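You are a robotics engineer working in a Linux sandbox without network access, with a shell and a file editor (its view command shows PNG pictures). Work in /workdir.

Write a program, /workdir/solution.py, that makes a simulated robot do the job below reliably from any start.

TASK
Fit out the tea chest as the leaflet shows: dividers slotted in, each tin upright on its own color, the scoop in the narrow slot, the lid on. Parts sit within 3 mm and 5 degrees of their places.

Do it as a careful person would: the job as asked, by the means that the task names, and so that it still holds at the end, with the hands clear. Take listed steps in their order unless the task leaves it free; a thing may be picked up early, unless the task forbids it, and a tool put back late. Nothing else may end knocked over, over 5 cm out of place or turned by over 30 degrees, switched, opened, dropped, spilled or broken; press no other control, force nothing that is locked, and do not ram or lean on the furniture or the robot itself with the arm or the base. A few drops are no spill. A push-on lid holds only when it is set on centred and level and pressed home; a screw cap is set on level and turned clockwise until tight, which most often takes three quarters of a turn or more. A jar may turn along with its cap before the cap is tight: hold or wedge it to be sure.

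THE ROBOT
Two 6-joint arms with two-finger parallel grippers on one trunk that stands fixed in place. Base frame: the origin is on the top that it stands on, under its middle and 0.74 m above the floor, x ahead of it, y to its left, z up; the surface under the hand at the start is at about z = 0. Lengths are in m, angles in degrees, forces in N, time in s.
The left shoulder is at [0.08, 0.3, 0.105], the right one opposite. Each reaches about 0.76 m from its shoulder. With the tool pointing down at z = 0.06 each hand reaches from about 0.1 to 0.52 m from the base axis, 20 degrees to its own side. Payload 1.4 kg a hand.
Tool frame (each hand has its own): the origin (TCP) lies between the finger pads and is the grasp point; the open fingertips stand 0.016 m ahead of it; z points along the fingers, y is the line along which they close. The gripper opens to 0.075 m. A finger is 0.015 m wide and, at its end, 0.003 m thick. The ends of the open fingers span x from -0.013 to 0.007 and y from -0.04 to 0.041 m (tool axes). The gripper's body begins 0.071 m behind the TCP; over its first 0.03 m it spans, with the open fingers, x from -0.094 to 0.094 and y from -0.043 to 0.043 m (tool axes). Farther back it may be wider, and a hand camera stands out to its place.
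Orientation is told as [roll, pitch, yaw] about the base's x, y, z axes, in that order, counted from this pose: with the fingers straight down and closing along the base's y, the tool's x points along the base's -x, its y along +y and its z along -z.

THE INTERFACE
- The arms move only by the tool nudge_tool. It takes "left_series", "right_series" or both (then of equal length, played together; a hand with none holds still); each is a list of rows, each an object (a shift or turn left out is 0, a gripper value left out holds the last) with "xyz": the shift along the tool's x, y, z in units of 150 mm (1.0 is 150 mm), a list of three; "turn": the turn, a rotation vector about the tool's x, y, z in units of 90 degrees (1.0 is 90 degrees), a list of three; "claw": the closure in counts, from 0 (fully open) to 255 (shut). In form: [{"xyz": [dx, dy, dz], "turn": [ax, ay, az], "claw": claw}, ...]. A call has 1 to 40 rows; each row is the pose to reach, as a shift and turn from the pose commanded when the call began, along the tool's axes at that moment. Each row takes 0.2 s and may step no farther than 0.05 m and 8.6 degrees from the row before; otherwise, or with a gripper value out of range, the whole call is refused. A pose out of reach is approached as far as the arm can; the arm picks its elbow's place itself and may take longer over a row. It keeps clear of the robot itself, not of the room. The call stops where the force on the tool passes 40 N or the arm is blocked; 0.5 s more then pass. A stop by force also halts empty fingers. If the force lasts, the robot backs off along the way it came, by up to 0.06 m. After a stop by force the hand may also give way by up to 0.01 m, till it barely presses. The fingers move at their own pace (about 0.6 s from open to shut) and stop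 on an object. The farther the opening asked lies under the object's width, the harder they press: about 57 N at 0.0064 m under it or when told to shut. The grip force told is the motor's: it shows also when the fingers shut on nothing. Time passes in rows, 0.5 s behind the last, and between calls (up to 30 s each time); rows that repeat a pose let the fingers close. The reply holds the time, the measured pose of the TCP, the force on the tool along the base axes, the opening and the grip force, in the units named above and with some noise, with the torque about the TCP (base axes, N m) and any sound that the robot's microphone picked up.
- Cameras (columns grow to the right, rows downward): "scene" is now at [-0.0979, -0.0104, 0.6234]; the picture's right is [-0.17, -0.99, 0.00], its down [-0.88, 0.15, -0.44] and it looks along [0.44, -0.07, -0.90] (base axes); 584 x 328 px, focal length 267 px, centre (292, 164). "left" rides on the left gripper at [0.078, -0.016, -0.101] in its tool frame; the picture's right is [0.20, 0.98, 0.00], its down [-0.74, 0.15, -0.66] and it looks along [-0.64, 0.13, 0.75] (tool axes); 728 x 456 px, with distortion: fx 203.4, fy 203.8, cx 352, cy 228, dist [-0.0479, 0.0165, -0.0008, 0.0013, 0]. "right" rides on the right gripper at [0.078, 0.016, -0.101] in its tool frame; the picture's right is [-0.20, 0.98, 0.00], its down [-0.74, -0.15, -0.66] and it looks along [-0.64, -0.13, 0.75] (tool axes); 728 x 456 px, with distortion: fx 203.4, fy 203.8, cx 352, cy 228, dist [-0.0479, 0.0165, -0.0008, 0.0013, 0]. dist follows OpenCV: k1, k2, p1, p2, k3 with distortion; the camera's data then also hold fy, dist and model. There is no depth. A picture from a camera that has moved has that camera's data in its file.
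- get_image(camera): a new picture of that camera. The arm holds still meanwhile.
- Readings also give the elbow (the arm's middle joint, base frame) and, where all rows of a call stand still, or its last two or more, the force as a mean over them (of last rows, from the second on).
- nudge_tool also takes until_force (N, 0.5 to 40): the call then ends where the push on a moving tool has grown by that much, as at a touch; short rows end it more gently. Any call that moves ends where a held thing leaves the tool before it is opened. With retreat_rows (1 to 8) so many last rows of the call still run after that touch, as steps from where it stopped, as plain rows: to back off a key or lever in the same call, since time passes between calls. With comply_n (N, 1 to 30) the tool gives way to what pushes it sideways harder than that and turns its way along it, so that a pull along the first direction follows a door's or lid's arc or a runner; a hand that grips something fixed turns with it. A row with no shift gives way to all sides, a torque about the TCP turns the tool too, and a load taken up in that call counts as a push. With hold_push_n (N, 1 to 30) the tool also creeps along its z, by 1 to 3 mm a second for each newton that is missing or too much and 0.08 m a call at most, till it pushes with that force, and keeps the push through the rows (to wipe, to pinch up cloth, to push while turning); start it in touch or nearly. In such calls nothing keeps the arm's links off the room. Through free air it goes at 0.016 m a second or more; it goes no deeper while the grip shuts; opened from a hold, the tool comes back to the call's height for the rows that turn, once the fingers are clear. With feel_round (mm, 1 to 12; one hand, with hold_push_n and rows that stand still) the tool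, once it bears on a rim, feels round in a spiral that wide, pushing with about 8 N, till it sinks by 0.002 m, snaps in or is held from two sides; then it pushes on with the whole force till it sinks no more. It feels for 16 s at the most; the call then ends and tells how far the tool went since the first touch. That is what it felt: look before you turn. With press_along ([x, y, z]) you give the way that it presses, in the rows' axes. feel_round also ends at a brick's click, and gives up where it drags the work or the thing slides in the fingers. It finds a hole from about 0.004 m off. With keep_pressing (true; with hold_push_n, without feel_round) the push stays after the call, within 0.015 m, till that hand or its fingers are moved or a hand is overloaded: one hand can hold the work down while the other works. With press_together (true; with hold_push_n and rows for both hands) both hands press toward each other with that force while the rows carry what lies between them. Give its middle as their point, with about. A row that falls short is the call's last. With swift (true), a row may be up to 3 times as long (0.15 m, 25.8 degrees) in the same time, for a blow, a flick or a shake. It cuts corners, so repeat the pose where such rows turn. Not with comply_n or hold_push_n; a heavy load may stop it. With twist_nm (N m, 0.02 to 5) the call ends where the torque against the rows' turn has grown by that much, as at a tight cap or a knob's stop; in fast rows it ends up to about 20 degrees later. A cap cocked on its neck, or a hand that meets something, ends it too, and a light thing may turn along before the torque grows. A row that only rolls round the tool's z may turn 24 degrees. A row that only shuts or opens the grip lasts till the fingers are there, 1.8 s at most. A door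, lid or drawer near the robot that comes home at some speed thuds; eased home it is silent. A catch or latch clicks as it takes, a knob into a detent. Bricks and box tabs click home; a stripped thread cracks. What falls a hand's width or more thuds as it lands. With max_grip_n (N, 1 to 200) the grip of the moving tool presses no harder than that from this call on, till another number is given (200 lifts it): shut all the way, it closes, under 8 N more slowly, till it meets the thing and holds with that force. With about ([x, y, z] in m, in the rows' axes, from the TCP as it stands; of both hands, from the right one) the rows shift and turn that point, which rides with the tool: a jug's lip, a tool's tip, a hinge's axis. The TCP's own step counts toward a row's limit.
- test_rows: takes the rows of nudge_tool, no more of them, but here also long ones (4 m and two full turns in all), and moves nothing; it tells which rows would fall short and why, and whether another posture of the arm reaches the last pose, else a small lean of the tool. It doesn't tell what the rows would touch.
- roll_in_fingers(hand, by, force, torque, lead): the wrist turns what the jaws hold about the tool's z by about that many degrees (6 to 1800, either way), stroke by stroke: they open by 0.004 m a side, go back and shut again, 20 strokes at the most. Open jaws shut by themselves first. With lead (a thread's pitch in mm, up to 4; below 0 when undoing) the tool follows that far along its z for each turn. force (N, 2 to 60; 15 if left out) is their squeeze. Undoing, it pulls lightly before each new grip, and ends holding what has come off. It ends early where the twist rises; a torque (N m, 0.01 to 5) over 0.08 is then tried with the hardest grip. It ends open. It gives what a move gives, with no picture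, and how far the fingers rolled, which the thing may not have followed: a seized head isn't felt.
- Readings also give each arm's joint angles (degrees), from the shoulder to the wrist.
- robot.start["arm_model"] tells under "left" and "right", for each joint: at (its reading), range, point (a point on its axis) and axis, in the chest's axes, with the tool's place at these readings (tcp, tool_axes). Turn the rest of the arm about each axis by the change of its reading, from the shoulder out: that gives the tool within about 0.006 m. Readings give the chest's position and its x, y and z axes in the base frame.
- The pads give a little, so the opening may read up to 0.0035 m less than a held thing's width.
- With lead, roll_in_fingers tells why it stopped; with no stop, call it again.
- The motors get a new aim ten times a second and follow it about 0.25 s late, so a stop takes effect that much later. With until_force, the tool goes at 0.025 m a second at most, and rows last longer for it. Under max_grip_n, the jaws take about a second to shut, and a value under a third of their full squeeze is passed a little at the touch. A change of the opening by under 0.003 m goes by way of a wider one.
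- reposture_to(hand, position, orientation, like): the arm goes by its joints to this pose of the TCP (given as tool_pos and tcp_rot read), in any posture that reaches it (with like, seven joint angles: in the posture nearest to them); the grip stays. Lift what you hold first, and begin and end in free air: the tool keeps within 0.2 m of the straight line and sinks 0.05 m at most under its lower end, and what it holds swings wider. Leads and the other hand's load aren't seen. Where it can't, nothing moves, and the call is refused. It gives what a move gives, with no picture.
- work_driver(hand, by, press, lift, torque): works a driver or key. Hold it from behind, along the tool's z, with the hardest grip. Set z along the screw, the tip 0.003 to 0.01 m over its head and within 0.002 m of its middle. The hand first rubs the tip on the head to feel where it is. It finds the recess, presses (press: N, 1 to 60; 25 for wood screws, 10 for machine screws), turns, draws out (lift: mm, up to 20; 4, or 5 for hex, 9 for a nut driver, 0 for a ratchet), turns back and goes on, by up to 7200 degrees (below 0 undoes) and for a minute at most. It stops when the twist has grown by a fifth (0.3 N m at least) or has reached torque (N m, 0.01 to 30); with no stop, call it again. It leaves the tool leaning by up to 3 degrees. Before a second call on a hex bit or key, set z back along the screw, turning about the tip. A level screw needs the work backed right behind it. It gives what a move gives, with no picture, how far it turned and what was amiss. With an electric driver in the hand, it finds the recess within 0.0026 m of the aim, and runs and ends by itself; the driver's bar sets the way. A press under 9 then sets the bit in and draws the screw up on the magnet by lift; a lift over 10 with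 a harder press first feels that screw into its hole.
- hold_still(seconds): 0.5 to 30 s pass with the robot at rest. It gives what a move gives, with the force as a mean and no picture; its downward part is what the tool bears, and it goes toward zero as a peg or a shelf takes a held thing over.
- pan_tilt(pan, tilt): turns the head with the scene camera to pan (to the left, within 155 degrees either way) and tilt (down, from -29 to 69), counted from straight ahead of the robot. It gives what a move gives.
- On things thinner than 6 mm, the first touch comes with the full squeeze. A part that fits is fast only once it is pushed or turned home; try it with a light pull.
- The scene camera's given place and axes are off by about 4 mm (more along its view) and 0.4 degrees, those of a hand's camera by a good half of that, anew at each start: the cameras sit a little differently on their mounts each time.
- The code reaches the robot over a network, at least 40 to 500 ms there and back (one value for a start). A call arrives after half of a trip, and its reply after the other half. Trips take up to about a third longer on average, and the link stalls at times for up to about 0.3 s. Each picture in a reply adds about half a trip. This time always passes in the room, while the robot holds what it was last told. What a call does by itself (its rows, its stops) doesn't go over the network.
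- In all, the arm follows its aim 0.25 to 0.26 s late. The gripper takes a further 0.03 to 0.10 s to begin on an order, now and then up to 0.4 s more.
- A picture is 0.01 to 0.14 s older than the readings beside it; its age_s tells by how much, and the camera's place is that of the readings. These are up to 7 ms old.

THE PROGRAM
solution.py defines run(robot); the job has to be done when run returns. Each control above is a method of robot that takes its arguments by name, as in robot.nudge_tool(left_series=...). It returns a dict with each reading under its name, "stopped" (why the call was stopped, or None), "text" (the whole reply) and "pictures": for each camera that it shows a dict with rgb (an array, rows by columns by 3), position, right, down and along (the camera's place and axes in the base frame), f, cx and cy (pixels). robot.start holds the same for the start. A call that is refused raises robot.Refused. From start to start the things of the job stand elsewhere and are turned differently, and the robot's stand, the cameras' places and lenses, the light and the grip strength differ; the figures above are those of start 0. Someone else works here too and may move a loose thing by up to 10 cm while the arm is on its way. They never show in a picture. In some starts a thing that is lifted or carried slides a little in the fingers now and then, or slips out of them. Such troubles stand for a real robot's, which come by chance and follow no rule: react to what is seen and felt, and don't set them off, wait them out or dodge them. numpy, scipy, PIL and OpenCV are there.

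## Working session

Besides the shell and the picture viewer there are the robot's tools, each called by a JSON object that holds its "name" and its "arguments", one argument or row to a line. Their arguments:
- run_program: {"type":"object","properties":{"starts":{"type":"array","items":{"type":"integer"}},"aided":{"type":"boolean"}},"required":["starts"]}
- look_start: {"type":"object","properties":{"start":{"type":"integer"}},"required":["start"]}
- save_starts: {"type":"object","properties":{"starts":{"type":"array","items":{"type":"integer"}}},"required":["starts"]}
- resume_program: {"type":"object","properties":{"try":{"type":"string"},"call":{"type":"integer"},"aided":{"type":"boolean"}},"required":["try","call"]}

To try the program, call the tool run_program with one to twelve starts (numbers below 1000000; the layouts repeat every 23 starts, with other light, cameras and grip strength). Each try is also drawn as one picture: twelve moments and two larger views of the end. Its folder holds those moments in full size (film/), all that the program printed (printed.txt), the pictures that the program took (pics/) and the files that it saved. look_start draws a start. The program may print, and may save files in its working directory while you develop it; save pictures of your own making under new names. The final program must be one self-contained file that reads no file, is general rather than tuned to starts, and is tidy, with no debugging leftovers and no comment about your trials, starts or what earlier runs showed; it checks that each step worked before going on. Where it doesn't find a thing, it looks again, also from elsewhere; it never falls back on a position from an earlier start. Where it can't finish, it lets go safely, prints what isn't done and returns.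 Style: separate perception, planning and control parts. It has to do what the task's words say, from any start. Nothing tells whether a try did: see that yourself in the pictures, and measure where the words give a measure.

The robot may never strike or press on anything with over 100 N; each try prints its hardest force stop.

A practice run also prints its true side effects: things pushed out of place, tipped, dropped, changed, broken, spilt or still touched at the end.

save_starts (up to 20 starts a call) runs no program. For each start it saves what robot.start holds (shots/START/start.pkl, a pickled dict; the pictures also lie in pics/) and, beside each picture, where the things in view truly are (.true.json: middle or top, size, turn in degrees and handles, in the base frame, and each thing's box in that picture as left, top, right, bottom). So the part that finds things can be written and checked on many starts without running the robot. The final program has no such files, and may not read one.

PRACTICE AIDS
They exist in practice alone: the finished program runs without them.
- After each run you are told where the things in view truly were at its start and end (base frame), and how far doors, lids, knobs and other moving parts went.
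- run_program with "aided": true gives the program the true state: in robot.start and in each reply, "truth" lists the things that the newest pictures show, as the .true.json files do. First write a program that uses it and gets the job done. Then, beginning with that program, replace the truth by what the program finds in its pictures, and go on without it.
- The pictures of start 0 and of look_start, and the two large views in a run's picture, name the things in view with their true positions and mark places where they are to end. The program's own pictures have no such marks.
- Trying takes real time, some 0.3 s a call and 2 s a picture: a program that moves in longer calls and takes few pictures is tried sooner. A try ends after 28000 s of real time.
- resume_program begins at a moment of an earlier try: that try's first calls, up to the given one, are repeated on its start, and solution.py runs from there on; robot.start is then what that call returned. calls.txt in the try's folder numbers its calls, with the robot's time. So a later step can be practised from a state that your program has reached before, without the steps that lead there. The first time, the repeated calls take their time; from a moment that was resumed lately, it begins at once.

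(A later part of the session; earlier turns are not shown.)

View /workdir/view/a.png

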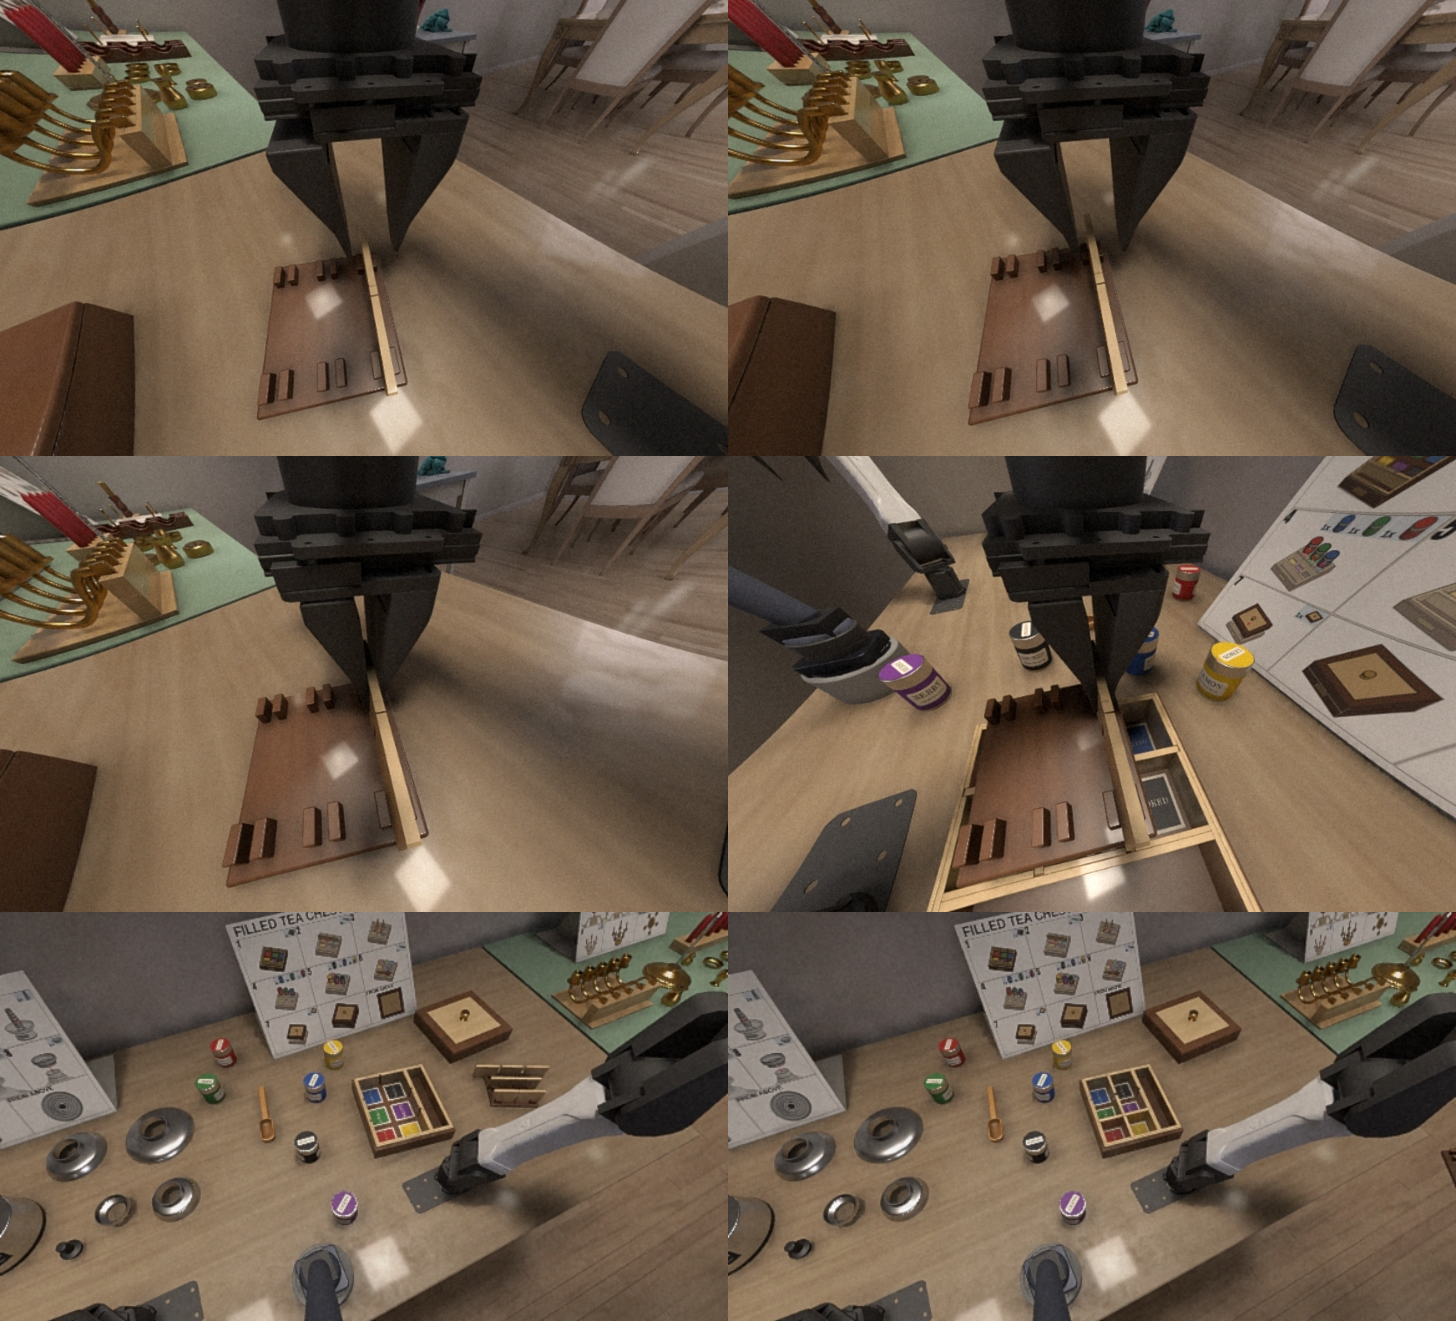

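```bash
cd /workdir; tail -62 runs/058_start411/calls.txt | awk '{printf "%s:%s:%s  ", $1,$2,$4}'; echo; ls runs/058_start411/pics | grep png | tail -14 | tr '\n' ' '; cat runs/058_start406/pics/089_right.json | head -c 900; cat src/3_planning.py
```

```text
171:418.0:get_image  172:419.6:nudge_tool  173:422.1:nudge_tool  174:422.2:get_image  175:426.2:nudge_tool  176:426.3:get_image  177:428.8:nudge_tool  178:428.9:get_image  179:430.9:nudge_tool  180:432.7:nudge_tool  181:432.8:get_image  182:435.2:nudge_tool  183:438.7:nudge_tool  184:438.9:get_image  185:445.4:nudge_tool  186:445.6:get_image  187:451.7:nudge_tool  188:451.8:get_image  189:456.5:nudge_tool  190:456.6:get_image  191:461.2:nudge_tool  192:461.4:get_image  193:462.8:nudge_tool  194:465.3:nudge_tool  195:465.4:get_image  196:472.6:nudge_tool  197:472.8:get_image  198:475.8:nudge_tool  199:475.9:get_image  200:477.9:nudge_tool  201:480.2:nudge_tool  202:489.4:nudge_tool  203:494.6:nudge_tool  204:496.1:pan_tilt  205:496.2:get_image  206:498.0:pan_tilt  207:498.2:get_image  208:499.7:pan_tilt  209:499.9:get_image  210:506.4:nudge_tool  211:506.5:get_image  212:510.3:nudge_tool  213:510.5:get_image  214:514.3:nudge_tool  215:514.4:get_image  216:518.2:nudge_tool  217:518.4:get_image  218:527.8:nudge_tool  219:530.1:nudge_tool  220:539.0:nudge_tool  221:540.4:nudge_tool  222:541.7:reposture_to  223:544.1:nudge_tool  224:545.4:reposture_to  225:546.9:nudge_tool  226:548.6:nudge_tool  227:550.6:nudge_tool  228:552.5:nudge_tool  229:554.3:nudge_tool  230:555.9:nudge_tool  231:557.2:nudge_tool  232:558.6:nudge_tool  
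219_right.png 221_right.png 223_right.png 225_right.png 228_right.png 231_right.png 233_right.png 239_scene.png 241_scene.png 243_scene.png 245_left.png 247_left.png 249_left.png 251_left.png {"position": [0.1864, -0.4856, 0.1354], "right": [0.7963, -0.5969, 0.0982], "down": [-0.5035, -0.5641, 0.6544], "along": [-0.3353, -0.5705, -0.7498], "f": 203.4, "cx": 352.0, "cy": 228.0, "fy": 203.8, "dist": [-0.0479, 0.0165, -0.0008, 0.0013, 0], "model": "radial", "age_s": 0.032}
# ======================================================================================
# Planning
# ======================================================================================

CLEAR_HEIGHT = 0.077      # over all loose things, wherever they stand
AWKWARD = 2.0      # the cost of a move from which a better one is sought
# Of ways round obstacles: how much higher, arched by how many degrees, and how much farther out.
DETOURS = [(0, 0, 0), (0.025, 0, 0), (0.05, 0, 0), (0.05, 8, 0), (0.08, 0, 0), (0.08, 10, 0), (0.12, 10, 0),
           (0.12, 22, 0), (0.16, 30, 0), (0.005, 0, 0.035), (0.035, 0, 0.04), (0.01, 0, 0.07), (0.05, 0, 0.09)]

Leg = namedtuple("Leg", "side start end")
Grasp = namedtuple("Grasp", "cost tool")


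class Linkage:
    """Kinematics of the left (side 1) or right (side -1) arm.  Its joints are the swing, the
    shoulder, the elbow, and the wrist's pitch, yaw and roll; arrays hold one posture a row."""

    UPPER, FORE, CRANK, LINK = 0.264, 0.25224, 13.76 * DEG, 0.074
    TIP = np.array([0.044, 0, 0.1664])

    def __init__(self, side):
        self.side = side
        self.base = np.array([0.06, 0.3 * side, 0.105])
        self.limits = np.radians([[-135, -80, 28, -88, -88, -118], [135, 110, 165, 88, 88, 118]])
        self.parked = self.aloft(128 * DEG * side)
        self.barred = []      # postures beyond which the robot wouldn't go

    @staticmethod
    def aloft(swing):
        """A posture in which the arm can swing over everything on the table."""
        return np.r_[swing, np.radians([24, 54, 72, 0, 0])]

    def skeleton(self, joints):
        """The places of shoulder, elbow, wrist and the hand's root."""
        swing, shoulder, elbow, pitch = joints.T[:4, :, None]
        out = np.cos(swing) * X + np.sin(swing) * Y
        places = [self.base + 0.02 * out]
        for length, angle in ((self.UPPER, shoulder), (self.FORE, shoulder + elbow - self.CRANK),
                              (self.LINK, shoulder + elbow + pitch)):
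            places.append(places[-1] + length * (np.sin(angle) * out + np.cos(angle) * Z))
        return places

    def tools(self, joints):
        wrist = np.column_stack([joints[:, 1:4].sum(1), joints[:, 4:]])
        rotation = (Rotation.from_euler("z", joints[:, :1]) * Rotation.from_euler("YXZ", wrist)).as_matrix()
        tools = np.tile(np.eye(4), (len(joints), 1, 1))
        tools[:, :3, :3] = rotation
        tools[:, :3, 3] = self.skeleton(joints)[3] + rotation @ self.TIP
        return tools

    def postures(self, tools):
        root = tools[:, :3, 3] - tools[:, :3, :3] @ self.TIP - self.base
        swing = np.arctan2(root[:, 1], root[:, 0])
        wrist = turn(-swing[:, None] * Z) @ tools[:, :3, :3]
        slope = np.arctan2(wrist[:, 0, 2], wrist[:, 2, 2]) % (2 * np.pi)
        out = np.hypot(root[:, 0], root[:, 1]) - 0.02 - self.LINK * np.sin(slope)
        up = root[:, 2] - self.LINK * np.cos(slope)
        bend = np.arccos(np.clip((out ** 2 + up ** 2 - self.UPPER ** 2 - self.FORE ** 2)
                                 / (2 * self.UPPER * self.FORE), -1, 1))
        shoulder = np.arctan2(out, up) - np.arctan2(self.FORE * np.sin(bend),
                                                    self.UPPER + self.FORE * np.cos(bend))
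        elbow = bend + self.CRANK
        return np.column_stack([swing, shoulder, elbow, slope - shoulder - elbow,
                                -np.arcsin(np.clip(wrist[:, 1, 2], -1, 1)),
                                np.arctan2(wrist[:, 1, 0], wrist[:, 1, 1])])

    def tool(self, joints):
        return self.tools(joints[None])[0]

    def posture(self, tool):
        return self.postures(tool[None])[0]

    def bodies(self, joints, opening):
        """The corner points of convex bodies that enclose the arm."""
        places = [self.base - 0.06 * Z] + [place[0] for place in self.skeleton(joints[None])]
        ball = np.vstack([circle(0.044, 0, 8), circle(0.03, 0.034, 6), circle(0.03, -0.034, 6)])
        hand = finger_pieces(opening) + [corners(solid) for solid in (HAND_BODY, HAND_MOTOR, HAND_CAMERA)]
        return ([np.vstack([a + ball, b + ball]) for a, b in zip(places, places[1:])]
                + [carry(self.tool(joints), points) for points in hand])

    def leeway(self, joints):
        """How far the joints stay from the ends of their ranges."""
        return np.minimum(joints - self.limits[0], self.limits[1] - joints).min(-1)

    def raised(self, joints, height, outward=0.0):
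        """The posture with the tool that much higher and farther out, pitched outward if it has to be."""
        axis = np.sin(joints[0]) * X - np.cos(joints[0]) * Y
        tools = np.tile(shifted(self.tool(joints), height * Z + outward * np.cross(Z, axis)), (20, 1, 1))
        tools[:, :3, :3] = turn(np.arange(20)[:, None] * 3 * DEG * axis) @ tools[:, :3, :3]
        options = self.postures(tools)
        fine = self.leeway(options) > min(5 * DEG, self.leeway(joints) - DEG)
        return options[fine.argmax()] if fine.any() else joints - [0, height / 0.5, 0, 0, 0, 0]


def distance_to(obstacles, points):
    """How far points are from the nearest block (up to 0.1).  An obstacle is a pose with blocks."""
    flat = points.reshape(-1, 3)
    result = np.full(len(flat), 0.1)
    for frame, blocks in obstacles:
        local = carry(inverse(frame), flat)
        near = np.flatnonzero(((local > (blocks[:, :3] - blocks[:, 3:6]).min(0) - 0.07)
                               & (local < (blocks[:, :3] + blocks[:, 3:6]).max(0) + 0.07)).all(1))
        excess = np.abs(local[near, None] - blocks[:, :3]) - blocks[:, 3:6]
        flank = excess[..., :2] + blocks[:, 6:]
        flank = np.linalg.norm(np.maximum(flank, 0), axis=-1) + np.minimum(flank.max(-1), 0) - blocks[:, 6]
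        gap = np.hypot(np.maximum(flank, 0), np.maximum(excess[..., 2], 0))
        gap += np.minimum(np.maximum(flank, excess[..., 2]), 0)
        result[near] = np.minimum(result[near], gap.min(1))
    return result.reshape(points.shape[:-1])


def spread_over(tools, points):
    """Points of the tool frame at each of several tool poses."""
    return points @ tools[:, :3, :3].transpose(0, 2, 1) + tools[:, None, :3, 3]


def distance_to_line(start, end, points):
    """For each row, how near its points come to the line between its two ends."""
    way, points = (end - start)[:, None], points - start[:, None]
    shares = np.clip((points * way).sum(2) / (way * way).sum(2), 0, 1)
    return np.linalg.norm(points - shares[..., None] * way, axis=2).min(1)


def clearances(linkage, joints, opening, obstacles, load=None):
    """For each posture, the free room round the fingers and round the rest of the arm.  A load
    (points in the tool frame) counts with the fingers."""
    tools, obstacles = linkage.tools(joints), obstacles + TRUNK
    shoulder, elbow, wrist, root = linkage.skeleton(joints)
    fingers, body = spread_over(tools, finger_points(opening)), spread_over(tools, HAND_POINTS)
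    forearm = np.stack([*np.linspace(elbow, wrist, 9), root], 1)
    rooms = [distance_to(obstacles, body).min(1), body[..., 2].min(1) - 0.02, 0.03 + 20 * fingers[..., 2].min(1),
             distance_to(obstacles, forearm).min(1) - ARM_RADIUS,
             distance_to_line(shoulder, elbow, body) - ARM_RADIUS,
             3 * (distance_to_line(shoulder, elbow, fingers) - KEEP_OFF),
             3 * distance_to(KEEP_OUT, np.hstack([fingers, body])).min(1)]
    if load is not None:
        fingers = np.hstack([fingers, spread_over(tools, load)])
    return distance_to(obstacles, fingers).min(1), np.min(rooms, 0)


def grasp_options(linkage, frame, turns, grips, openings, rise, obstacles, graze=Part.graze):
    """For each grip with its opening, the cheapest way to hold a part at a pose and to come and go from above.
    The part looks the same after each of the turns.  A way that can't be taken costs infinity."""
    tools = np.array([frame @ upright(yaw=yaw) for yaw in turns])[:, None] @ grips
    low = tools.reshape(-1, 4, 4)
    high = low.copy()
    high[:, 2, 3] += rise
    joints = linkage.postures(np.vstack([low, high])).reshape(2, -1, 6)
    leeway = linkage.leeway(joints).min(0)
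    cost = np.full(len(low), np.inf)
    fine = np.flatnonzero(leeway > 2.5 * DEG)
    if len(fine):
        openings = np.tile(np.tile(openings, len(turns))[fine], 2)
        fingers, body = (room.reshape(2, -1).min(0) for room in
                         clearances(linkage, joints[:, fine].reshape(-1, 6), openings, obstacles))
        cost[fine] = np.where((fingers < -graze) | (body < 0.003), np.inf,
                              4 * ramp(leeway[fine], 11 * DEG, 2.5 * DEG) ** 2
                              + 6 * ramp(fingers, 0.008, 0) ** 2 + 20 * ramp(fingers, -0.0015, -0.005)
                              + 5 * ramp(body, 0.03, 0) ** 2
                              + 0.1 * joints[0, fine, 5] ** 2 + 0.5 * joints[0, fine, 4] ** 2
                              + ramp(joints[0, fine, 2], 60 * DEG, 30 * DEG))
    for posture in linkage.barred:
        cost += 4 * ramp(np.abs(joints - posture).max(2).min(0), 14 * DEG, 4 * DEG)
    cost = cost.reshape(len(turns), len(grips))
    return [Grasp(cost[best, i], tools[best, i]) for i, best in enumerate(cost.argmin(0))]


def thinned(items, count):
    return items[::max(1, len(items) // count)]


class Planner:
    """Chooses arms, grips and paths among the things of a workplace."""

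    def __init__(self, workplace, linkages, is_bare):
        self.workplace, self.linkages, self.is_bare = workplace, linkages, is_bare

    def is_hemmed_in(self, part):
        return part in self.workplace.chest.contents and isinstance(part, (Tin, Scoop))

    def opening(self, part, grip):
        """How wide the fingers come to a part where it now stands."""
        return part.width_at(grip) + (part.release if self.is_hemmed_in(part) else part.margin)

    def table_options(self, side, part, frame, grips, turns=None):
        """The ways to take a part from, or set it down at, a place."""
        openings = [self.opening(part, grip) for grip in grips]
        return grasp_options(self.linkages[side], frame, turns or part.turns, grips, openings, part.rise,
                             self.workplace.obstacles(part), part.graze)

    def seat_options(self, side, part, grips):
        """The ways to set a part into its place in the chest.  A hand that leans far has a poor view,
        and a divider needs leeway to be slanted."""
        linkage, rise = self.linkages[side], part.depth + 0.012
        options = grasp_options(linkage, self.workplace.chest.pose @ part.seat, part.turns, grips,
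                                [part.width + part.release] * len(grips), rise, self.workplace.obstacles(part))
        costs, tools = map(np.array, zip(*options))
        costs += 6 * ramp(-np.arcsin(tools[:, 2, 0]), 16 * DEG, 36 * DEG)
        if isinstance(part, Divider):
            slanted = upright(z=rise) @ tools @ pose(turn(0.01 / part.half_length * Y))
            costs += 2.5 * ramp(linkage.leeway(linkage.postures(slanted)), 16 * DEG, 0)
        return [Grasp(*option) for option in zip(costs, tools)]

    def righting_options(self, side, fallen, grips):
        """The ways to stand a fallen tin up on the table."""
        options = [self.table_options(side, fallen.tin, spot, inverse(LYING) @ grips)
                   for spot in thinned(self.free_spots(fallen.tin), 15)]
        return [min(column, key=lambda option: option.cost) for column in zip(*options)]

    def free_spots(self, part, left_end=0.2):
        """Places where a part can be set down, the roomiest first."""
        obstacles, spots = self.workplace.obstacles(part) + TRUNK, []
        for x, y, _ in grid(np.arange(0.12, 0.47, 0.04), np.arange(-0.42, left_end, 0.04), [0]):
            for yaw in [0] if isinstance(part, Tin) else np.radians(range(0, 360 // len(part.turns), 30)):
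                outline = part.outline(upright(x, y, 0, yaw))
                room = distance_to(obstacles, outline).min()
                if room > 0.02 and self.is_bare(outline * [1, 1, 0]):
                    spots.append((min(room, 0.05) - 0.03 * np.hypot(x - 0.28, y), upright(x, y, 0, yaw)))
        return [spot for _, spot in sorted(spots, key=lambda entry: -entry[0])]

    @staticmethod
    def best_leg(costs, starts, ends):
        """The least cost of a move between two sets of options, with its arm and both tool poses."""
        cost, side, i = min((starts[side][i].cost + ends[side][i].cost + costs[i], side, i)
                            for side in starts for i in range(len(costs)))
        return cost, side, starts[side][i].tool, ends[side][i].tool

    def next_leg(self, part, holder=None, held=None):
        """The next move of a part, which the arm on one side may already hold: to the chest (its
        end is then None), or first to a tool pose over the table, to be taken anew from there."""
        finish = self.righting_options if isinstance(part, FallenTin) else self.seat_options
        if holder is None:
            grips, costs = part.grips, part.grip_costs
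            starts = {side: self.table_options(side, part, part.pose, grips) for side in self.linkages}
        else:
            grips, costs, starts = inverse(held)[None], [0], {holder: [Grasp(0, None)]}
        ends = {side: finish(side, part, part.grips) for side in self.linkages}
        least, side, start, _ = self.best_leg(costs, starts,
                                              ends if holder is None else {holder: finish(holder, part, grips)})
        leg = Leg(side, start, None)
        floor = min(option.cost for options in ends.values() for option in options) + part.relay_cost
        if least > floor + (AWKWARD if holder is None else 2 * AWKWARD):
            for spot in thinned(self.free_spots(part), 60):
                first, side, start, end = self.best_leg(costs, starts, {
                    side: self.table_options(side, part, spot, grips) for side in starts})
                if first + floor < least:
                    here = {side: self.table_options(side, part, spot, part.grips) for side in self.linkages}
                    cost = first + self.best_leg(part.grip_costs, here, ends)[0] + part.relay_cost
                    if cost < least:
                        least, leg = cost, Leg(side, start, end)
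                    if least < floor + AWKWARD:
                        break
        print("  plan", part.name, leg.side, "relay" if leg.end is not None else "", round(least, 2))  #DBG
        if not np.isfinite(least):
            if holder is not None:
                raise BadGrip(f"the {part.name} can't be brought to its place in this grip")
            raise Lost(part if np.isfinite(floor) else self.workplace.chest, "is out of reach")
        return leg

    def lookout(self, part):
        """An arm and a tool pose from which to look down on a part; others after each look in vain."""
        grips = np.array([upright(x, 0, 0.1) @ pose(turn(tilt * DEG * Y) @ FINGERS_DOWN)
                          for x, tilt in ((-0.025, 0), (-0.025, 20), (0.05, 30))])
        options = []
        for side, linkage in self.linkages.items():
            for yaw in Tin.turns[::3]:
                grasps = grasp_options(linkage, stood_up(part.pose, 0), [yaw], grips, [Arm.OPEN] * len(grips), 0.05,
                                       self.workplace.obstacles(part))
                cost, tool = min(((cost + 2 * i, tool) for i, (cost, tool) in enumerate(grasps)), key=first_item)
                if np.isfinite(cost):
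                    options.append((cost, side, tool))
        if not options:
            raise Lost(part, "is out of reach")
        _, side, tool = sorted(options, key=first_item)[len(part.refuted) % len(options)]
        return side, shifted(tool, 0.05 * Z)

    def resting_place(self, side, part, held):
        """A tool pose at which a held part can be left on the table."""
        spots = self.free_spots(part, max(0.2, self.workplace.left_end - 0.05))
        best = min((self.table_options(side, part, spot, inverse(held)[None])[0] for spot in spots),
                   key=lambda option: option.cost, default=Grasp(np.inf, None))
        if not np.isfinite(best.cost):
            raise Setback(f"there is no room to set the {part.name} down")
        return best.tool

    def is_clear(self, side, joints, opening, load=None, skip=None):
        linkage = self.linkages[side]
        room = clearances(linkage, joints[None], opening, self.workplace.obstacles(skip), load)
        return linkage.leeway(joints) > 2 * DEG and np.min(room) > 0.012

    @staticmethod
    def detours(linkage, start, goal):
        """Chains of postures from start to goal, each with its cost: ever higher, more arched or farther
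        from the arm's foot, with the swing keeping pace with the other joints, leading them or trailing them."""
        for height, arch, outward in DETOURS:
            a, b = (linkage.raised(end, height, outward * (end[1] < 0)) if height else end for end in (start, goal))
            for swings in ((0.25, 0.75), (0.9, 1.0), (0.0, 0.1))[:3 if height > 0.03 else 1]:
                between = a + np.column_stack([swings, np.outer([0.25, 0.75], np.ones(5))]) * (b - a)
                between[:, 1] -= arch * DEG
                yield 0.01 * (height + outward) + 0.0001 * arch, [start, a, *between, b, goal]

    def path(self, side, start, goal, opening, load, skip):
        """Postures that lead from start to goal, no higher than it takes to stay clear."""
        linkage, obstacles = self.linkages[side], self.workplace.obstacles(skip)
        if linkage.leeway(goal) < -2 * DEG:
            raise Setback("a place is out of the arm's reach")
        low = np.vstack([finger_points(opening)[:16], HAND_POINTS, np.zeros((0, 3)) if load is None else load])
        options = []
        tried = []  #DBG
        for cost, chain in self.detours(linkage, start, goal):
            joints = paced(linkage, chain, 0.012)
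            tools = linkage.tools(joints)
            room = np.minimum(*clearances(linkage, joints, opening, obstacles, load))
            heights = spread_over(tools, low)[..., 2].min(1)
            wanted_room, wanted_height = 0.022, CLEAR_HEIGHT
            for end in (0, -1):
                way = tools[:, :3, 3] - tools[end, :3, 3]
                wanted_room = np.minimum(wanted_room, room[end] - 0.002 + 0.3 * np.linalg.norm(way, axis=1))
                wanted_height = np.minimum(wanted_height, heights[end] - 0.008 + 2 * np.hypot(*way.T[:2]))
            lack = max(0, (wanted_room - room).max(), 0.2 * (wanted_height - heights).max())
            lack += linkage.leeway(joints).min() < 0 or joints[:, 1].min() < min(-35 * DEG, start[1], goal[1])
            options.append((lack + cost, joints))
            tried.append(round(lack * 1000))  #DBG
            if not lack:
                break
        print("  path merit", tried, np.degrees(start).round(), np.degrees(goal).round()) if lack else None  #DBG
        return min(options, key=first_item)[1]


def paced(linkage, postures, stride):
    """Postures along a chain of postures, a stride apart or less, that start and end gently."""
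    postures = np.asarray(postures)
    marks = np.linspace(0, len(postures) - 1, max(80, 4 * len(postures)))
    dense = np.column_stack([np.interp(marks, np.arange(len(postures)), joint) for joint in postures.T])
    travel = np.linalg.norm(np.diff(linkage.tools(dense)[:, :3, 3], axis=0), axis=1) / stride
    change = np.diff(dense, axis=0)
    turning = np.abs(np.column_stack([change[:, 0], change[:, 1:4].sum(1), change[:, 4:]])).sum(1) / (8 * DEG)
    effort = np.r_[0, np.cumsum(np.max([travel, turning, np.abs(change).max(1) / (8 * DEG)], 0) + 1e-9)]
    steps = np.r_[0, 0.5, np.ones(max(0, int(np.ceil(effort[-1] - 1)))), 0.5]
    shares = np.cumsum(steps) / steps.sum()
    return np.column_stack([np.interp(shares * effort[-1], effort, joint) for joint in dense.T])
```

View /workdir/runs/058_start411/film.png

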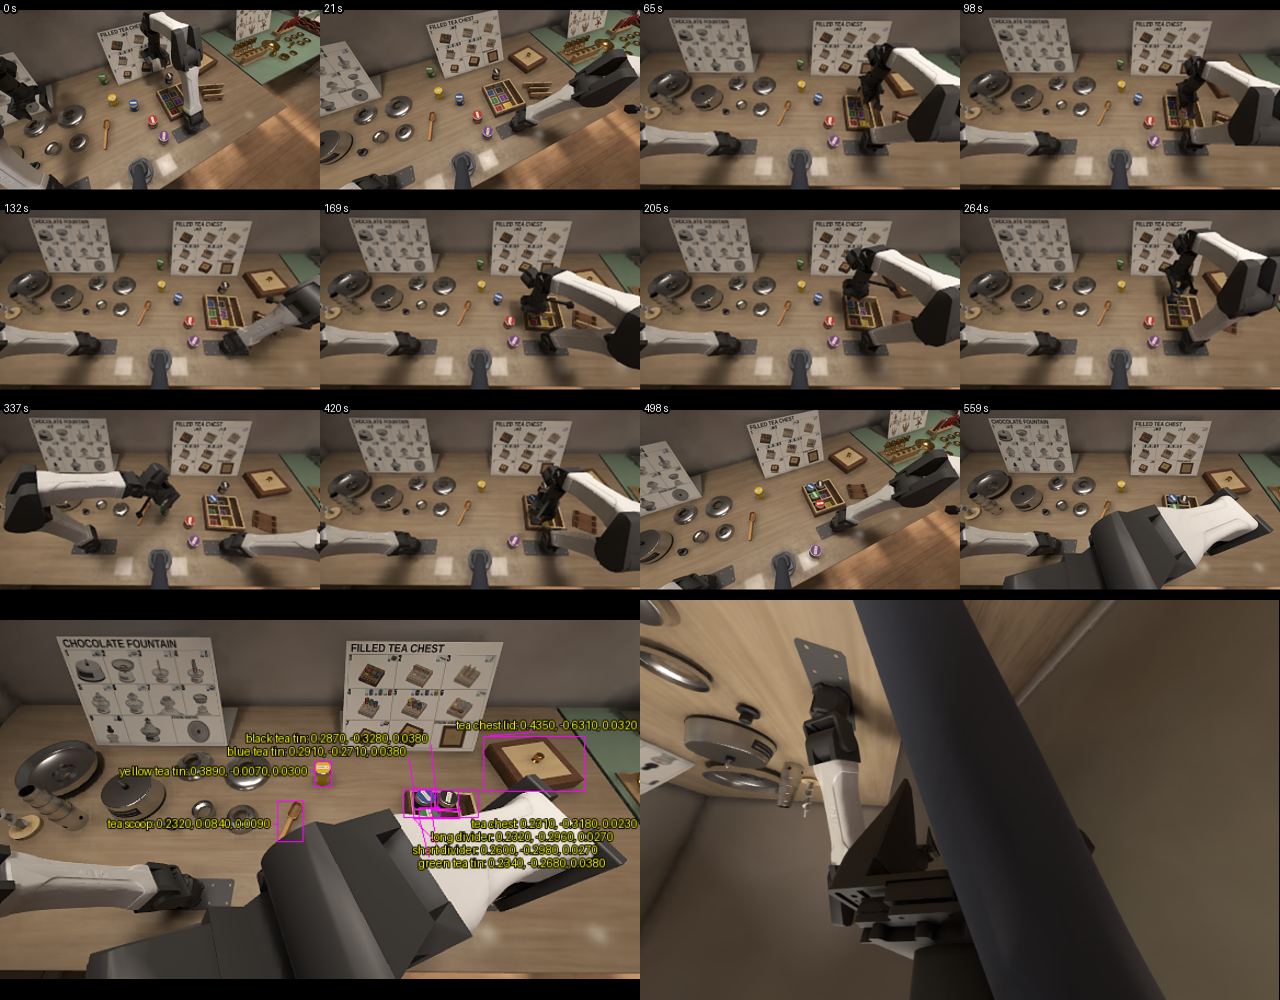

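```bash
cd /workdir; cat src/2b_eyes.py | sed -n 1,392p
```

```text
TABLE_AREA = ((0.0, 0.72), (-0.78, 0.75))

# Ways in which a part may have moved in the fingers: along the tool's x and z, and in pitch.
SWINGS = [(0, 0, pitch) for pitch in (0, 3, -3, 7, -7, 12, -12, 18, -18, 25, -25, 33, -33, 42, -42)]
SLIDES = [(0, 0, 0), (0, 0.005, 0), (0, 0, 7), (0, 0, -7), (0.005, 0, 0), (-0.005, 0, 0), (0, -0.004, 0),
          (0, 0.005, 7), (0, 0.005, -7), (0, 0.01, 0), (0, 0, 14), (0, 0, -14)]
# How far a thing may be from its supposed pose if it stands on the table.
STANDING = [0.004, 0.004, 0.0001, 0.05 * DEG, 0.05 * DEG, 2 * DEG]
UPRIGHT = [0.006, 0.006, 0.0015, 0.4 * DEG, 0.4 * DEG, 2 * DEG]
FREELY = [0.006, 0.006, 0.006, 2 * DEG, 2 * DEG, 2 * DEG]
ANYHOW = [0.01, 0.01, 0.01, 8 * DEG, 8 * DEG, 8 * DEG]
ROUGHLY = [0.004, 0.004, 0.0005, 0.2 * DEG, 0.2 * DEG, 4 * DEG]
# The reaches within which a thing is sought, one after another.
NEARBY, WIDELY = (0, 0.01), (0, 0.04, 0.13)
# Shifts that help a fit off edges which only look like the right ones.
STEPS = np.vstack([np.zeros(3), 0.007 * np.eye(3), -0.007 * np.eye(3), 0.014 * X, -0.014 * X])


def around(frame, reach):
    return [(middle - reach, middle + reach) for middle in frame[:2, 3]]


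def merit(fit):
    return fit.points * fit.support ** 2


def has_other_colour(view, thing, frame, blocked):
    """Whether a tin at a pose would show the colour of another beside its edges."""
    if thing.colour is None:
        return False
    edges = thing.shape.edges
    edges = edges[~hidden_by(thing.shape.solids, edges[:, :3], carry(inverse(frame), view.pose[:3, 3]))]
    spots = carry(frame, edges[:, :3] + 0.003 * edges[:, 6:9])
    shares = {colour: view.share(colour, spots[view.shows(spots, blocked)]) for colour in CELLS}
    return max(shares.values()) > max(2 * shares[thing.colour], 0.25)


class Calibration:
    """A Kalman filter for the errors of an arm's joint readings (an offset each, and a sag that
    grows with the way from the home posture), and for the chest's x, y and yaw as that arm finds
    them.  It learns from things that stand level on the table, and from seeing the same chest out
    of different postures.  The readings give the tool's true place in the home posture, so the
    arm's foot is shifted to make up for the offsets there."""

    HOME = np.radians([0, 24.8, 73, 81.7, 0, 0])
    USUAL = np.r_[np.zeros(6), 0, 0.018, 0.009, 0.009, 0, 0]
    SPREAD = np.r_[np.radians([0.7, 1, 1, 2, 2, 3.5]), 1e-6, 0.016, 0.011, 0.02, 1e-6, 1e-6]
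    DRIFT = np.diag(np.r_[np.radians([0.01, 0.04, 0.04, 0.1, 0.1, 0.04]), np.zeros(6), 0.0002, 0.0002, 0.05 * DEG] ** 2)

    def __init__(self, side):
        self.nominal, self.linkage = Linkage(side), Linkage(side)
        self.restart()

    def restart(self):
        self.state, self.doubt = np.r_[self.USUAL, np.zeros(3)], np.diag(np.r_[self.SPREAD, 1, 1, 1] ** 2)

    def joints(self, reading, state=None):
        state = self.state if state is None else state
        return reading + state[:6] + state[6:12] * (reading - self.HOME)

    def reading(self, joints):
        return self.HOME + (joints - self.HOME - self.state[:6]) / (1 + self.state[6:12])

    def shift(self, state):
        return (self.nominal.tool(self.HOME) - self.nominal.tool(self.HOME + state[:6]))[:3, 3]

    def expect_chest(self, frame, reach):
        self.state[12:] = *frame[:2, 3], yaw_of(frame)
        self.doubt[12:], self.doubt[:, 12:] = 0, 0
        self.doubt[12:, 12:] = np.diag(np.square([reach, reach, reach / 0.4]))

    def learn(self, reading, in_tool, errors):
        """Takes in a thing's pose in the tool frame.  The errors are those of its height and lean,
        and for the chest also those of its place and yaw."""
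        def misfit(state):
            seen = shifted(self.nominal.tool(self.joints(reading, state)), self.shift(state)) @ in_tool
            yaw = yaw_of(upright(yaw=-state[14]) @ seen)
            return np.r_[seen[2, 3], seen[:2, 2], carry(seen, RIM * Z)[:2] - state[12:14], yaw][:len(noise)]

        noise = np.diag(np.repeat(errors, [1, 2, 2, 1][:len(errors)]) ** 2)
        self.doubt += self.DRIFT
        for _ in range(2):
            now = misfit(self.state)
            slopes = np.array([misfit(self.state + 1e-4 * unit) - now for unit in np.eye(len(self.state))]).T / 1e-4
            spread = slopes @ self.doubt @ slopes.T + noise
            if now[3:] @ np.linalg.solve(spread[3:, 3:], now[3:]) < 18:
                gain = self.doubt @ slopes.T @ np.linalg.inv(spread)
                self.state = self.state - gain @ now
                self.doubt -= gain @ slopes @ self.doubt
                break
            self.expect_chest(self.linkage.tool(self.joints(reading)) @ in_tool, 0.1)
        if np.linalg.norm((self.state[:12] - self.USUAL) / self.SPREAD) > 7.7:      # a wrong fit has misled it
            print("  CALIBRATION RESTART")  #DBG
            self.restart()
        self.linkage.base = self.nominal.base + self.shift(self.state)
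        self.linkage.limits = self.joints(self.nominal.limits)


class Eyes:
    """Takes pictures, finds the things in them and keeps the workplace up to date."""

    def __init__(self, robot, arms, workplace):
        self.robot, self.arms, self.workplace = robot, arms, workplace
        self.mounts = {side: self.find_mount(arm) for side, arm in arms.items()}
        self.overview = None

    def picture(self, camera):
        return View(self.robot.get_image(camera=camera)["pictures"][camera])

    def find_mount(self, arm):
        """Measures where the camera sits on the hand, by the open fingers in its picture."""
        view = View(self.robot.start["pictures"][arm.name])
        view.relative = np.log(view.relative)      # the fingers are dark
        fit = fit_shape(view, finger_shape(arm.side), arm.tool, [0.002] * 3 + [0.25 * DEG] * 3,
                        (8, 5, 3, 2, 1.5), view.pose)
        return inverse(fit.pose if fit.support > 0.5 else arm.tool) @ view.pose

    def block_robot(self, view, skip=None):
        bodies = [np.vstack([circle(0.042, z, 12) for z in (0, 0.03)]),
                  np.vstack([circle(0.018, z, 12) for z in (0, 0.42)])]
        for arm in self.arms.values():
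            if arm is not skip:
                bodies += arm.linkage.bodies(arm.joints, arm.width)
            if arm.part is not None:
                bodies += arm.part.bodies(arm.tool @ arm.held)
        view.blocked = view.covered(bodies, 1)

    def scene_view(self, pan):
        self.robot.pan_tilt(pan=pan, tilt=57)
        view = self.picture("scene")
        self.block_robot(view)
        return view

    def hand_view(self, arm):
        view = self.picture(arm.name)
        view.pose = arm.tool @ self.mounts[arm.side]
        view.block_hand(arm.tool, arm.width)
        if arm.part is not None:
            arm.part.pose = arm.tool @ arm.held
        return view

    def is_held(self, thing):
        return any(thing is arm.part for arm in self.arms.values())

    # ---- finding things roughly

    def sightings(self, view, thing, area=TABLE_AREA, step=0.003, count=1, blocked=None):
        """The best scores of a thing's pattern, with their poses, where no other thing stands."""
        others = self.workplace.leaflets if thing.astray else self.workplace.others(thing)
        taken = [(other.pose, other.blocks) for other in others
                 if other not in thing.contents and not self.is_held(other)]
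        found = [(score, frame @ stance) for stance, pattern, yaws in thing.searches
                 for score, frame in scan(view, pattern, area, step, yaws, count, taken, blocked)]
        return sorted(found, key=lambda sighting: -sighting[0])[:12 * count]

    def best_sighting(self, view, thing):
        """Searches the whole table.  The edges of the thing's shape add to the score of its pattern.
        Places near its last one count for more, and those that were tried in vain for less."""
        def weighed(score, frame):
            if score > 0.4:
                score += 0.6 * fit_shape(view, thing.shape, frame, ROUGHLY, (3, 2, 1.5)).support
            if thing.measured is not None and gap_between(frame, thing.measured)[0] < 0.13:
                score += 0.15
            tries = sum(np.linalg.norm((frame - place)[:2, 3]) < 0.03 for place in thing.refuted)
            return score - 0.2 * min(tries, 2), frame

        return max((weighed(*sighting) for sighting in self.sightings(view, thing, count=4 + 4 * len(thing.refuted))),
                   key=first_item)

    def find_leaflets(self, view):
        avoid = []
        for _ in range(3):
            leaflet = Leaflet()
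            score, leaflet.pose = scan(view, leaflet.pattern, ((0.3, 0.65), (-1.0, 1.1)), 0.005, leaflet.yaws,
                                       1, avoid)[0]
            if score > 0.35:
                self.workplace.leaflets.append(leaflet)
                avoid.append((leaflet.pose, np.array([block(box(-0.4, 0.4, -0.42, 0.42, 0, 0.1))])))

    def keep_overview(self, view):
        """Keeps a scene picture, with the known things marked, to tell where the table is bare."""
        view.blocked = view.covered([thing.outline(thing.pose) for thing in self.workplace.others()], 4)
        self.overview = view

    def is_bare(self, points):
        view = self.overview
        spots = np.rint(view.pixels(points[view.shows(points)])).astype(int)
        return (view.likeness("table")[spots[:, 1], spots[:, 0]] < 0.4).sum() < 0.2 * len(points)

    def check_neighbours(self, view, thing):
        """Looks whether the loose things near a thing still stand where they did."""
        for other in self.workplace.others(thing):
            near = np.linalg.norm(other.pose[:2, 3] - thing.pose[:2, 3]) < 0.25
            if near and not self.is_held(other) and self.workplace.holder(other) is other \
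                    and not (other.astray or isinstance(other, Leaflet)):
                score, frame = self.sightings(view, other, around(other.pose, 0.12))[0]
                if score > other.likely and gap_between(frame, other.pose)[0] > 0.007:
                    other.move_to(other.alike(frame))

    # ---- measuring them

    def hiding(self, view, thing):
        """The pixels in which a thing may be hidden by others, apart from what stands in it."""
        eye, holder, bodies = view.pose[:3, 3], self.workplace.holder(thing), []
        for other in [] if thing.astray else self.workplace.others(thing):
            nearer = np.linalg.norm(other.pose[:2, 3] - eye[:2]) < np.linalg.norm(thing.pose[:2, 3] - eye[:2])
            if other is holder or other in holder.contents:
                if isinstance(other, Tin) and thing is not holder and (nearer or not isinstance(thing, Tin)):
                    bodies.append(carry(other.pose, Tin.upper_part))
            elif self.is_held(other) or nearer:
                bodies += other.bodies(other.pose)
        return view.covered(bodies, 3)

    def in_sight(self, arm, tool, thing):
        """How much of a thing's landmarks the camera would see past the hand and its load."""
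        view = View(self.robot.start["pictures"][arm.name])
        view.pose = tool @ self.mounts[arm.side]
        view.block_hand(tool, arm.width)
        view.blocked = view.covered(arm.part.bodies(tool @ arm.held), 3)
        return view.shows(carry(thing.pose, thing.landmarks.edges[:, :3])).mean()

    def by_landmarks(self, view, thing, guess):
        return fit_shape(view, thing.landmarks, guess, FREELY, (16, 10, 6, 4, 2.5, 1.5),
                         blocked=self.hiding(view, thing))

    def measure(self, view, thing, reach):
        """The best fit of a thing's shape, within a reach of the place where it is thought to be."""
        blocked, shape = self.hiding(view, thing), thing.shape
        tins = [carry(seat, Tin.upper_part) for part, seat in thing.contents.items() if isinstance(part, Tin)]
        radii = (10, 6, 4, 2.5, 1.5, 1.5)[not (thing.astray and reach):]
        spread = ANYHOW if thing.astray else UPRIGHT if isinstance(thing, Divider) else FREELY

        def best_fit(guesses):
            fits = [fit_shape(view, shape, guess, spread, radii,
                              blocked=blocked | view.covered([carry(guess, tin) for tin in tins], 3))
                    for guess in guesses]
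            return max((fit for fit in fits if not has_other_colour(view, thing, fit.pose, blocked)), key=merit,
                       default=Fit(thing.pose, 0, 0))

        if not reach:
            fit = best_fit([thing.pose])
        else:
            sightings = self.sightings(view, thing, around(thing.pose, reach), 0.002, 5, blocked)
            guesses = [thing.pose] + [frame for score, frame in sightings if score > 0.5 * thing.likely]
            if thing.landmarks:
                guesses += [self.by_landmarks(view, thing, guess).pose for guess in guesses]
            fit = best_fit(guesses + [thing.pose @ upright(*step) for step in STEPS[1:]])
            for others in ([upright(), *thing.lookalikes], [upright()]):
                fit = best_fit([fit.pose @ other @ upright(*step) for step in STEPS for other in others])
        return fit._replace(pose=thing.alike(fit.pose))

    def measure_nearby(self, view, thing):
        return max((self.measure(view, thing, reach) for reach in NEARBY), key=merit)

    def survey(self, arm, view):
        """Notes the chest's pose with respect to the hand.  A lid on it tells that pose instead."""
        chest, lid = self.workplace.chest, self.workplace.lid
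        if lid in chest.contents:
            fit = self.measure_nearby(view, lid)
            if fit.support < 0.35:
                raise Lost(lid)
            seen = fit.pose @ inverse(chest.contents[lid] @ lid.offset)
        else:
            seen, lid.tries = self.locate(arm, view, chest), 0
            if lid.astray:      # it may have pushed them
                self.check_tins(view, seen)
        arm.survey = arm.reading, inverse(arm.tool) @ seen

    def locate(self, arm, view, thing, reaches=WIDELY):
        """Measures a thing that stands on the table, and with it the arm's errors.  Gives the
        thing's pose as seen, which is exact with respect to the hand.  A thing that is only sought
        nearby has just been measured, so a new place has to fit clearly better."""
        fit, doubt = Fit(thing.pose, 0, 0), 1.4 if reaches == NEARBY else 1
        for reach in reaches:
            option = self.measure(view, thing, reach)
            fit = option if merit(option) > doubt * merit(fit) else fit
            distance, angle = gap_between(fit.pose, thing.pose)
            if fit.support > (0.6 if distance < 0.003 else 0.7):
                break
        enough = 0.38 if distance < 0.005 and angle < 10 * DEG else thing.enough
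        if fit.support < enough or fit.points < 20 or (lean_of(fit.pose) > 9 * DEG and not thing.astray):
            raise Lost(thing)
        if thing.astray:
            thing.pose, thing.measured, thing.refuted = fit.pose, fit.pose, []
            return fit.pose
        in_tool = inverse(arm.tool) @ fit.pose
        arm.calibration.learn(arm.reading, in_tool, np.multiply(thing.errors, 1 + 8 * ramp(fit.support, 0.6, 0.45)))
        view.pose = arm.tool @ self.mounts[arm.side]
        if arm.part is not None:
            arm.part.pose = arm.tool @ arm.held
        seen = arm.tool @ in_tool
        thing.move_to(stood_up(seen, thing.top))
        thing.measured, thing.refuted = thing.pose, []
        if thing.slim:
            thing.pose = seen = fit_shape(view, thing.shape, thing.pose, STANDING,
                                          blocked=self.hiding(view, thing)).pose
            e = inverse(seen) @ arm.tool @ in_tool  #DBG
            print("      free vs standing", (e[:3, 3] * 1000).round(1), np.degrees(turn_of(e)).round(1))  #DBG
        return seen

    @staticmethod
    def shows_paint(view, fallen, frame, walls):
        """Whether a fallen tin's colour shows where it would at a pose, and not where its steel would."""
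        eye, back = view.pose[:3, 3], inverse(walls[0])

        def share_at(spots, ways):
            spots = carry(frame, spots)
            facing = ((eye - spots) * (ways @ frame[:3, :3].T)).sum(1) > 0.25 * np.linalg.norm(eye - spots, axis=1)
            spots = spots[facing & view.shows(spots) & ~hidden_by(walls[1], carry(back, spots), carry(back, eye))]
            return view.share(fallen.paint, spots)

        return share_at(*fallen.coloured) > 0.45 and share_at(*fallen.bare) < 0.65

    def locate_fallen(self, view, fallen, reaches):
        """Measures a tin that may lie anyhow, also in or on the chest."""
        walls = self.workplace.chest.pose, self.workplace.chest.walls

        def best_fit(guesses):
            fits = [Fit(guess, 0, 0) for guess in guesses]
            for stage, radii in enumerate([(10, 6, 4, 2.5), (4, 2.5, 1.5, 1.5)]):
                fits = [fit_shape(view, fallen.shapes_at(fit.pose)[stage], fit.pose, ANYHOW, radii, walls=walls)
                        for fit in fits]
            return next((fit for fit in sorted(fits, key=merit, reverse=True)
                         if self.workplace.could_lie(fallen, fit.pose)
                         and self.shows_paint(view, fallen, fit.pose, walls)), Fit(fallen.pose, 0, 0))

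        fit = best_fit([fallen.pose @ upright(*step) for step in STEPS])
        if reaches != NEARBY and not (fallen.is_found and merit(fit) > 30):
            area = around(fallen.pose, 0.22 if fallen.refuted else 0.16)
            guesses = [frame for _, frame in self.sightings(view, fallen, area, count=20)
                       if self.workplace.could_lie(fallen, frame, 0.008)]
            fit = max(fit, best_fit(guesses[:70]), key=merit)
            fit = max(fit, best_fit([fit.pose @ other @ upright(*step) for step in STEPS
                                     for other in (upright(), *fallen.lookalikes)]), key=merit)
        confirmed = fallen.is_found and stray(fallen.core, fallen.alike(fit.pose), fallen.pose) < 0.012
        print(f"    [{view.name}] {fallen.name} sup {fit.support:.2f} n {fit.points} merit {merit(fit):.0f}", (carry(fit.pose, TIN_RADIUS * Z) * 1000).round(), round(np.degrees(np.arcsin(fit.pose[2, 0]))), confirmed)  #DBG
        view.items.append((fallen.shape, inverse(view.pose) @ fit.pose)) if hasattr(view, "items") else None  #DBG
        self.last_fit = fit  #DBG
        if merit(fit) < (12 if confirmed else 28):
            raise Lost(fallen)
        fallen.pose = fallen.measured = fallen.alike(fit.pose)
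        fallen.is_found, fallen.refuted = True, []
        return fallen.pose

    def has_fallen(self, view, tin):
        """Looks whether a tin has fallen over, and if so notes how it lies."""
        tin.drop(tin.pose)
        try:
            self.locate_fallen(view, tin.fallen, WIDELY)
        except Lost:
            tin.fallen = None
        return tin.fallen is not None

    def locate_within(self, view, part, holder, seen):
        """Measures a part that stands in the chest or the rest, which was seen at a pose."""
        guess = seen @ inverse(holder.pose) @ part.pose
        fit = fit_shape(view, part.shape, guess, part.leeway, (4, 2.5, 1.5, 1.5), blocked=self.hiding(view, part),
                        walls=(seen, holder.shape.solids))
        view.items.append((part.shape, inverse(view.pose) @ fit.pose))  #DBG
        e = inverse(seen @ holder.contents[part]) @ fit.pose  #DBG
        print(f"    [{view.name}] {part.name} within sup {fit.support:.2f} n {fit.points}", (e[:3, 3] * 1000).round(2), np.degrees(turn_of(e)).round(1))  #DBG
        return fit

    def check_tins(self, view, seen):
        """Measures the tins that show well in the chest, as the fingers may have pushed them aside."""
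        chest = self.workplace.chest
        for tin in chest.tins:
            fit = self.locate_within(view, tin, chest, seen)
            if fit.support > 0.6 and fit.points > 30:
                tin.offset = inverse(seen @ chest.contents[tin]) @ fit.pose
        chest.move_to(chest.pose)

    def locate_part(self, arm, view, part, reaches=WIDELY):
        """Measures a part wherever it stands.  Gives its pose and that of its holder, as seen."""
        holder = self.workplace.holder(part)
        if isinstance(part, FallenTin):
            return (self.locate_fallen(view, part, reaches),) * 2
        if holder is part:
            return (self.locate(arm, view, part, reaches),) * 2
        if isinstance(part, Lid):
            frame = holder.pose if arm.survey is None else arm.surveyed_chest
            fit = self.measure_nearby(view, part)
        else:
            frame = self.locate(arm, view, holder, reaches)
            fit = self.locate_within(view, part, holder, frame)
        if fit.support < 0.35:
            raise Lost(part)
        part.offset, part.refuted = inverse(frame @ holder.contents[part]) @ fit.pose, []
        holder.move_to(holder.pose)
        return fit.pose, frame
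```

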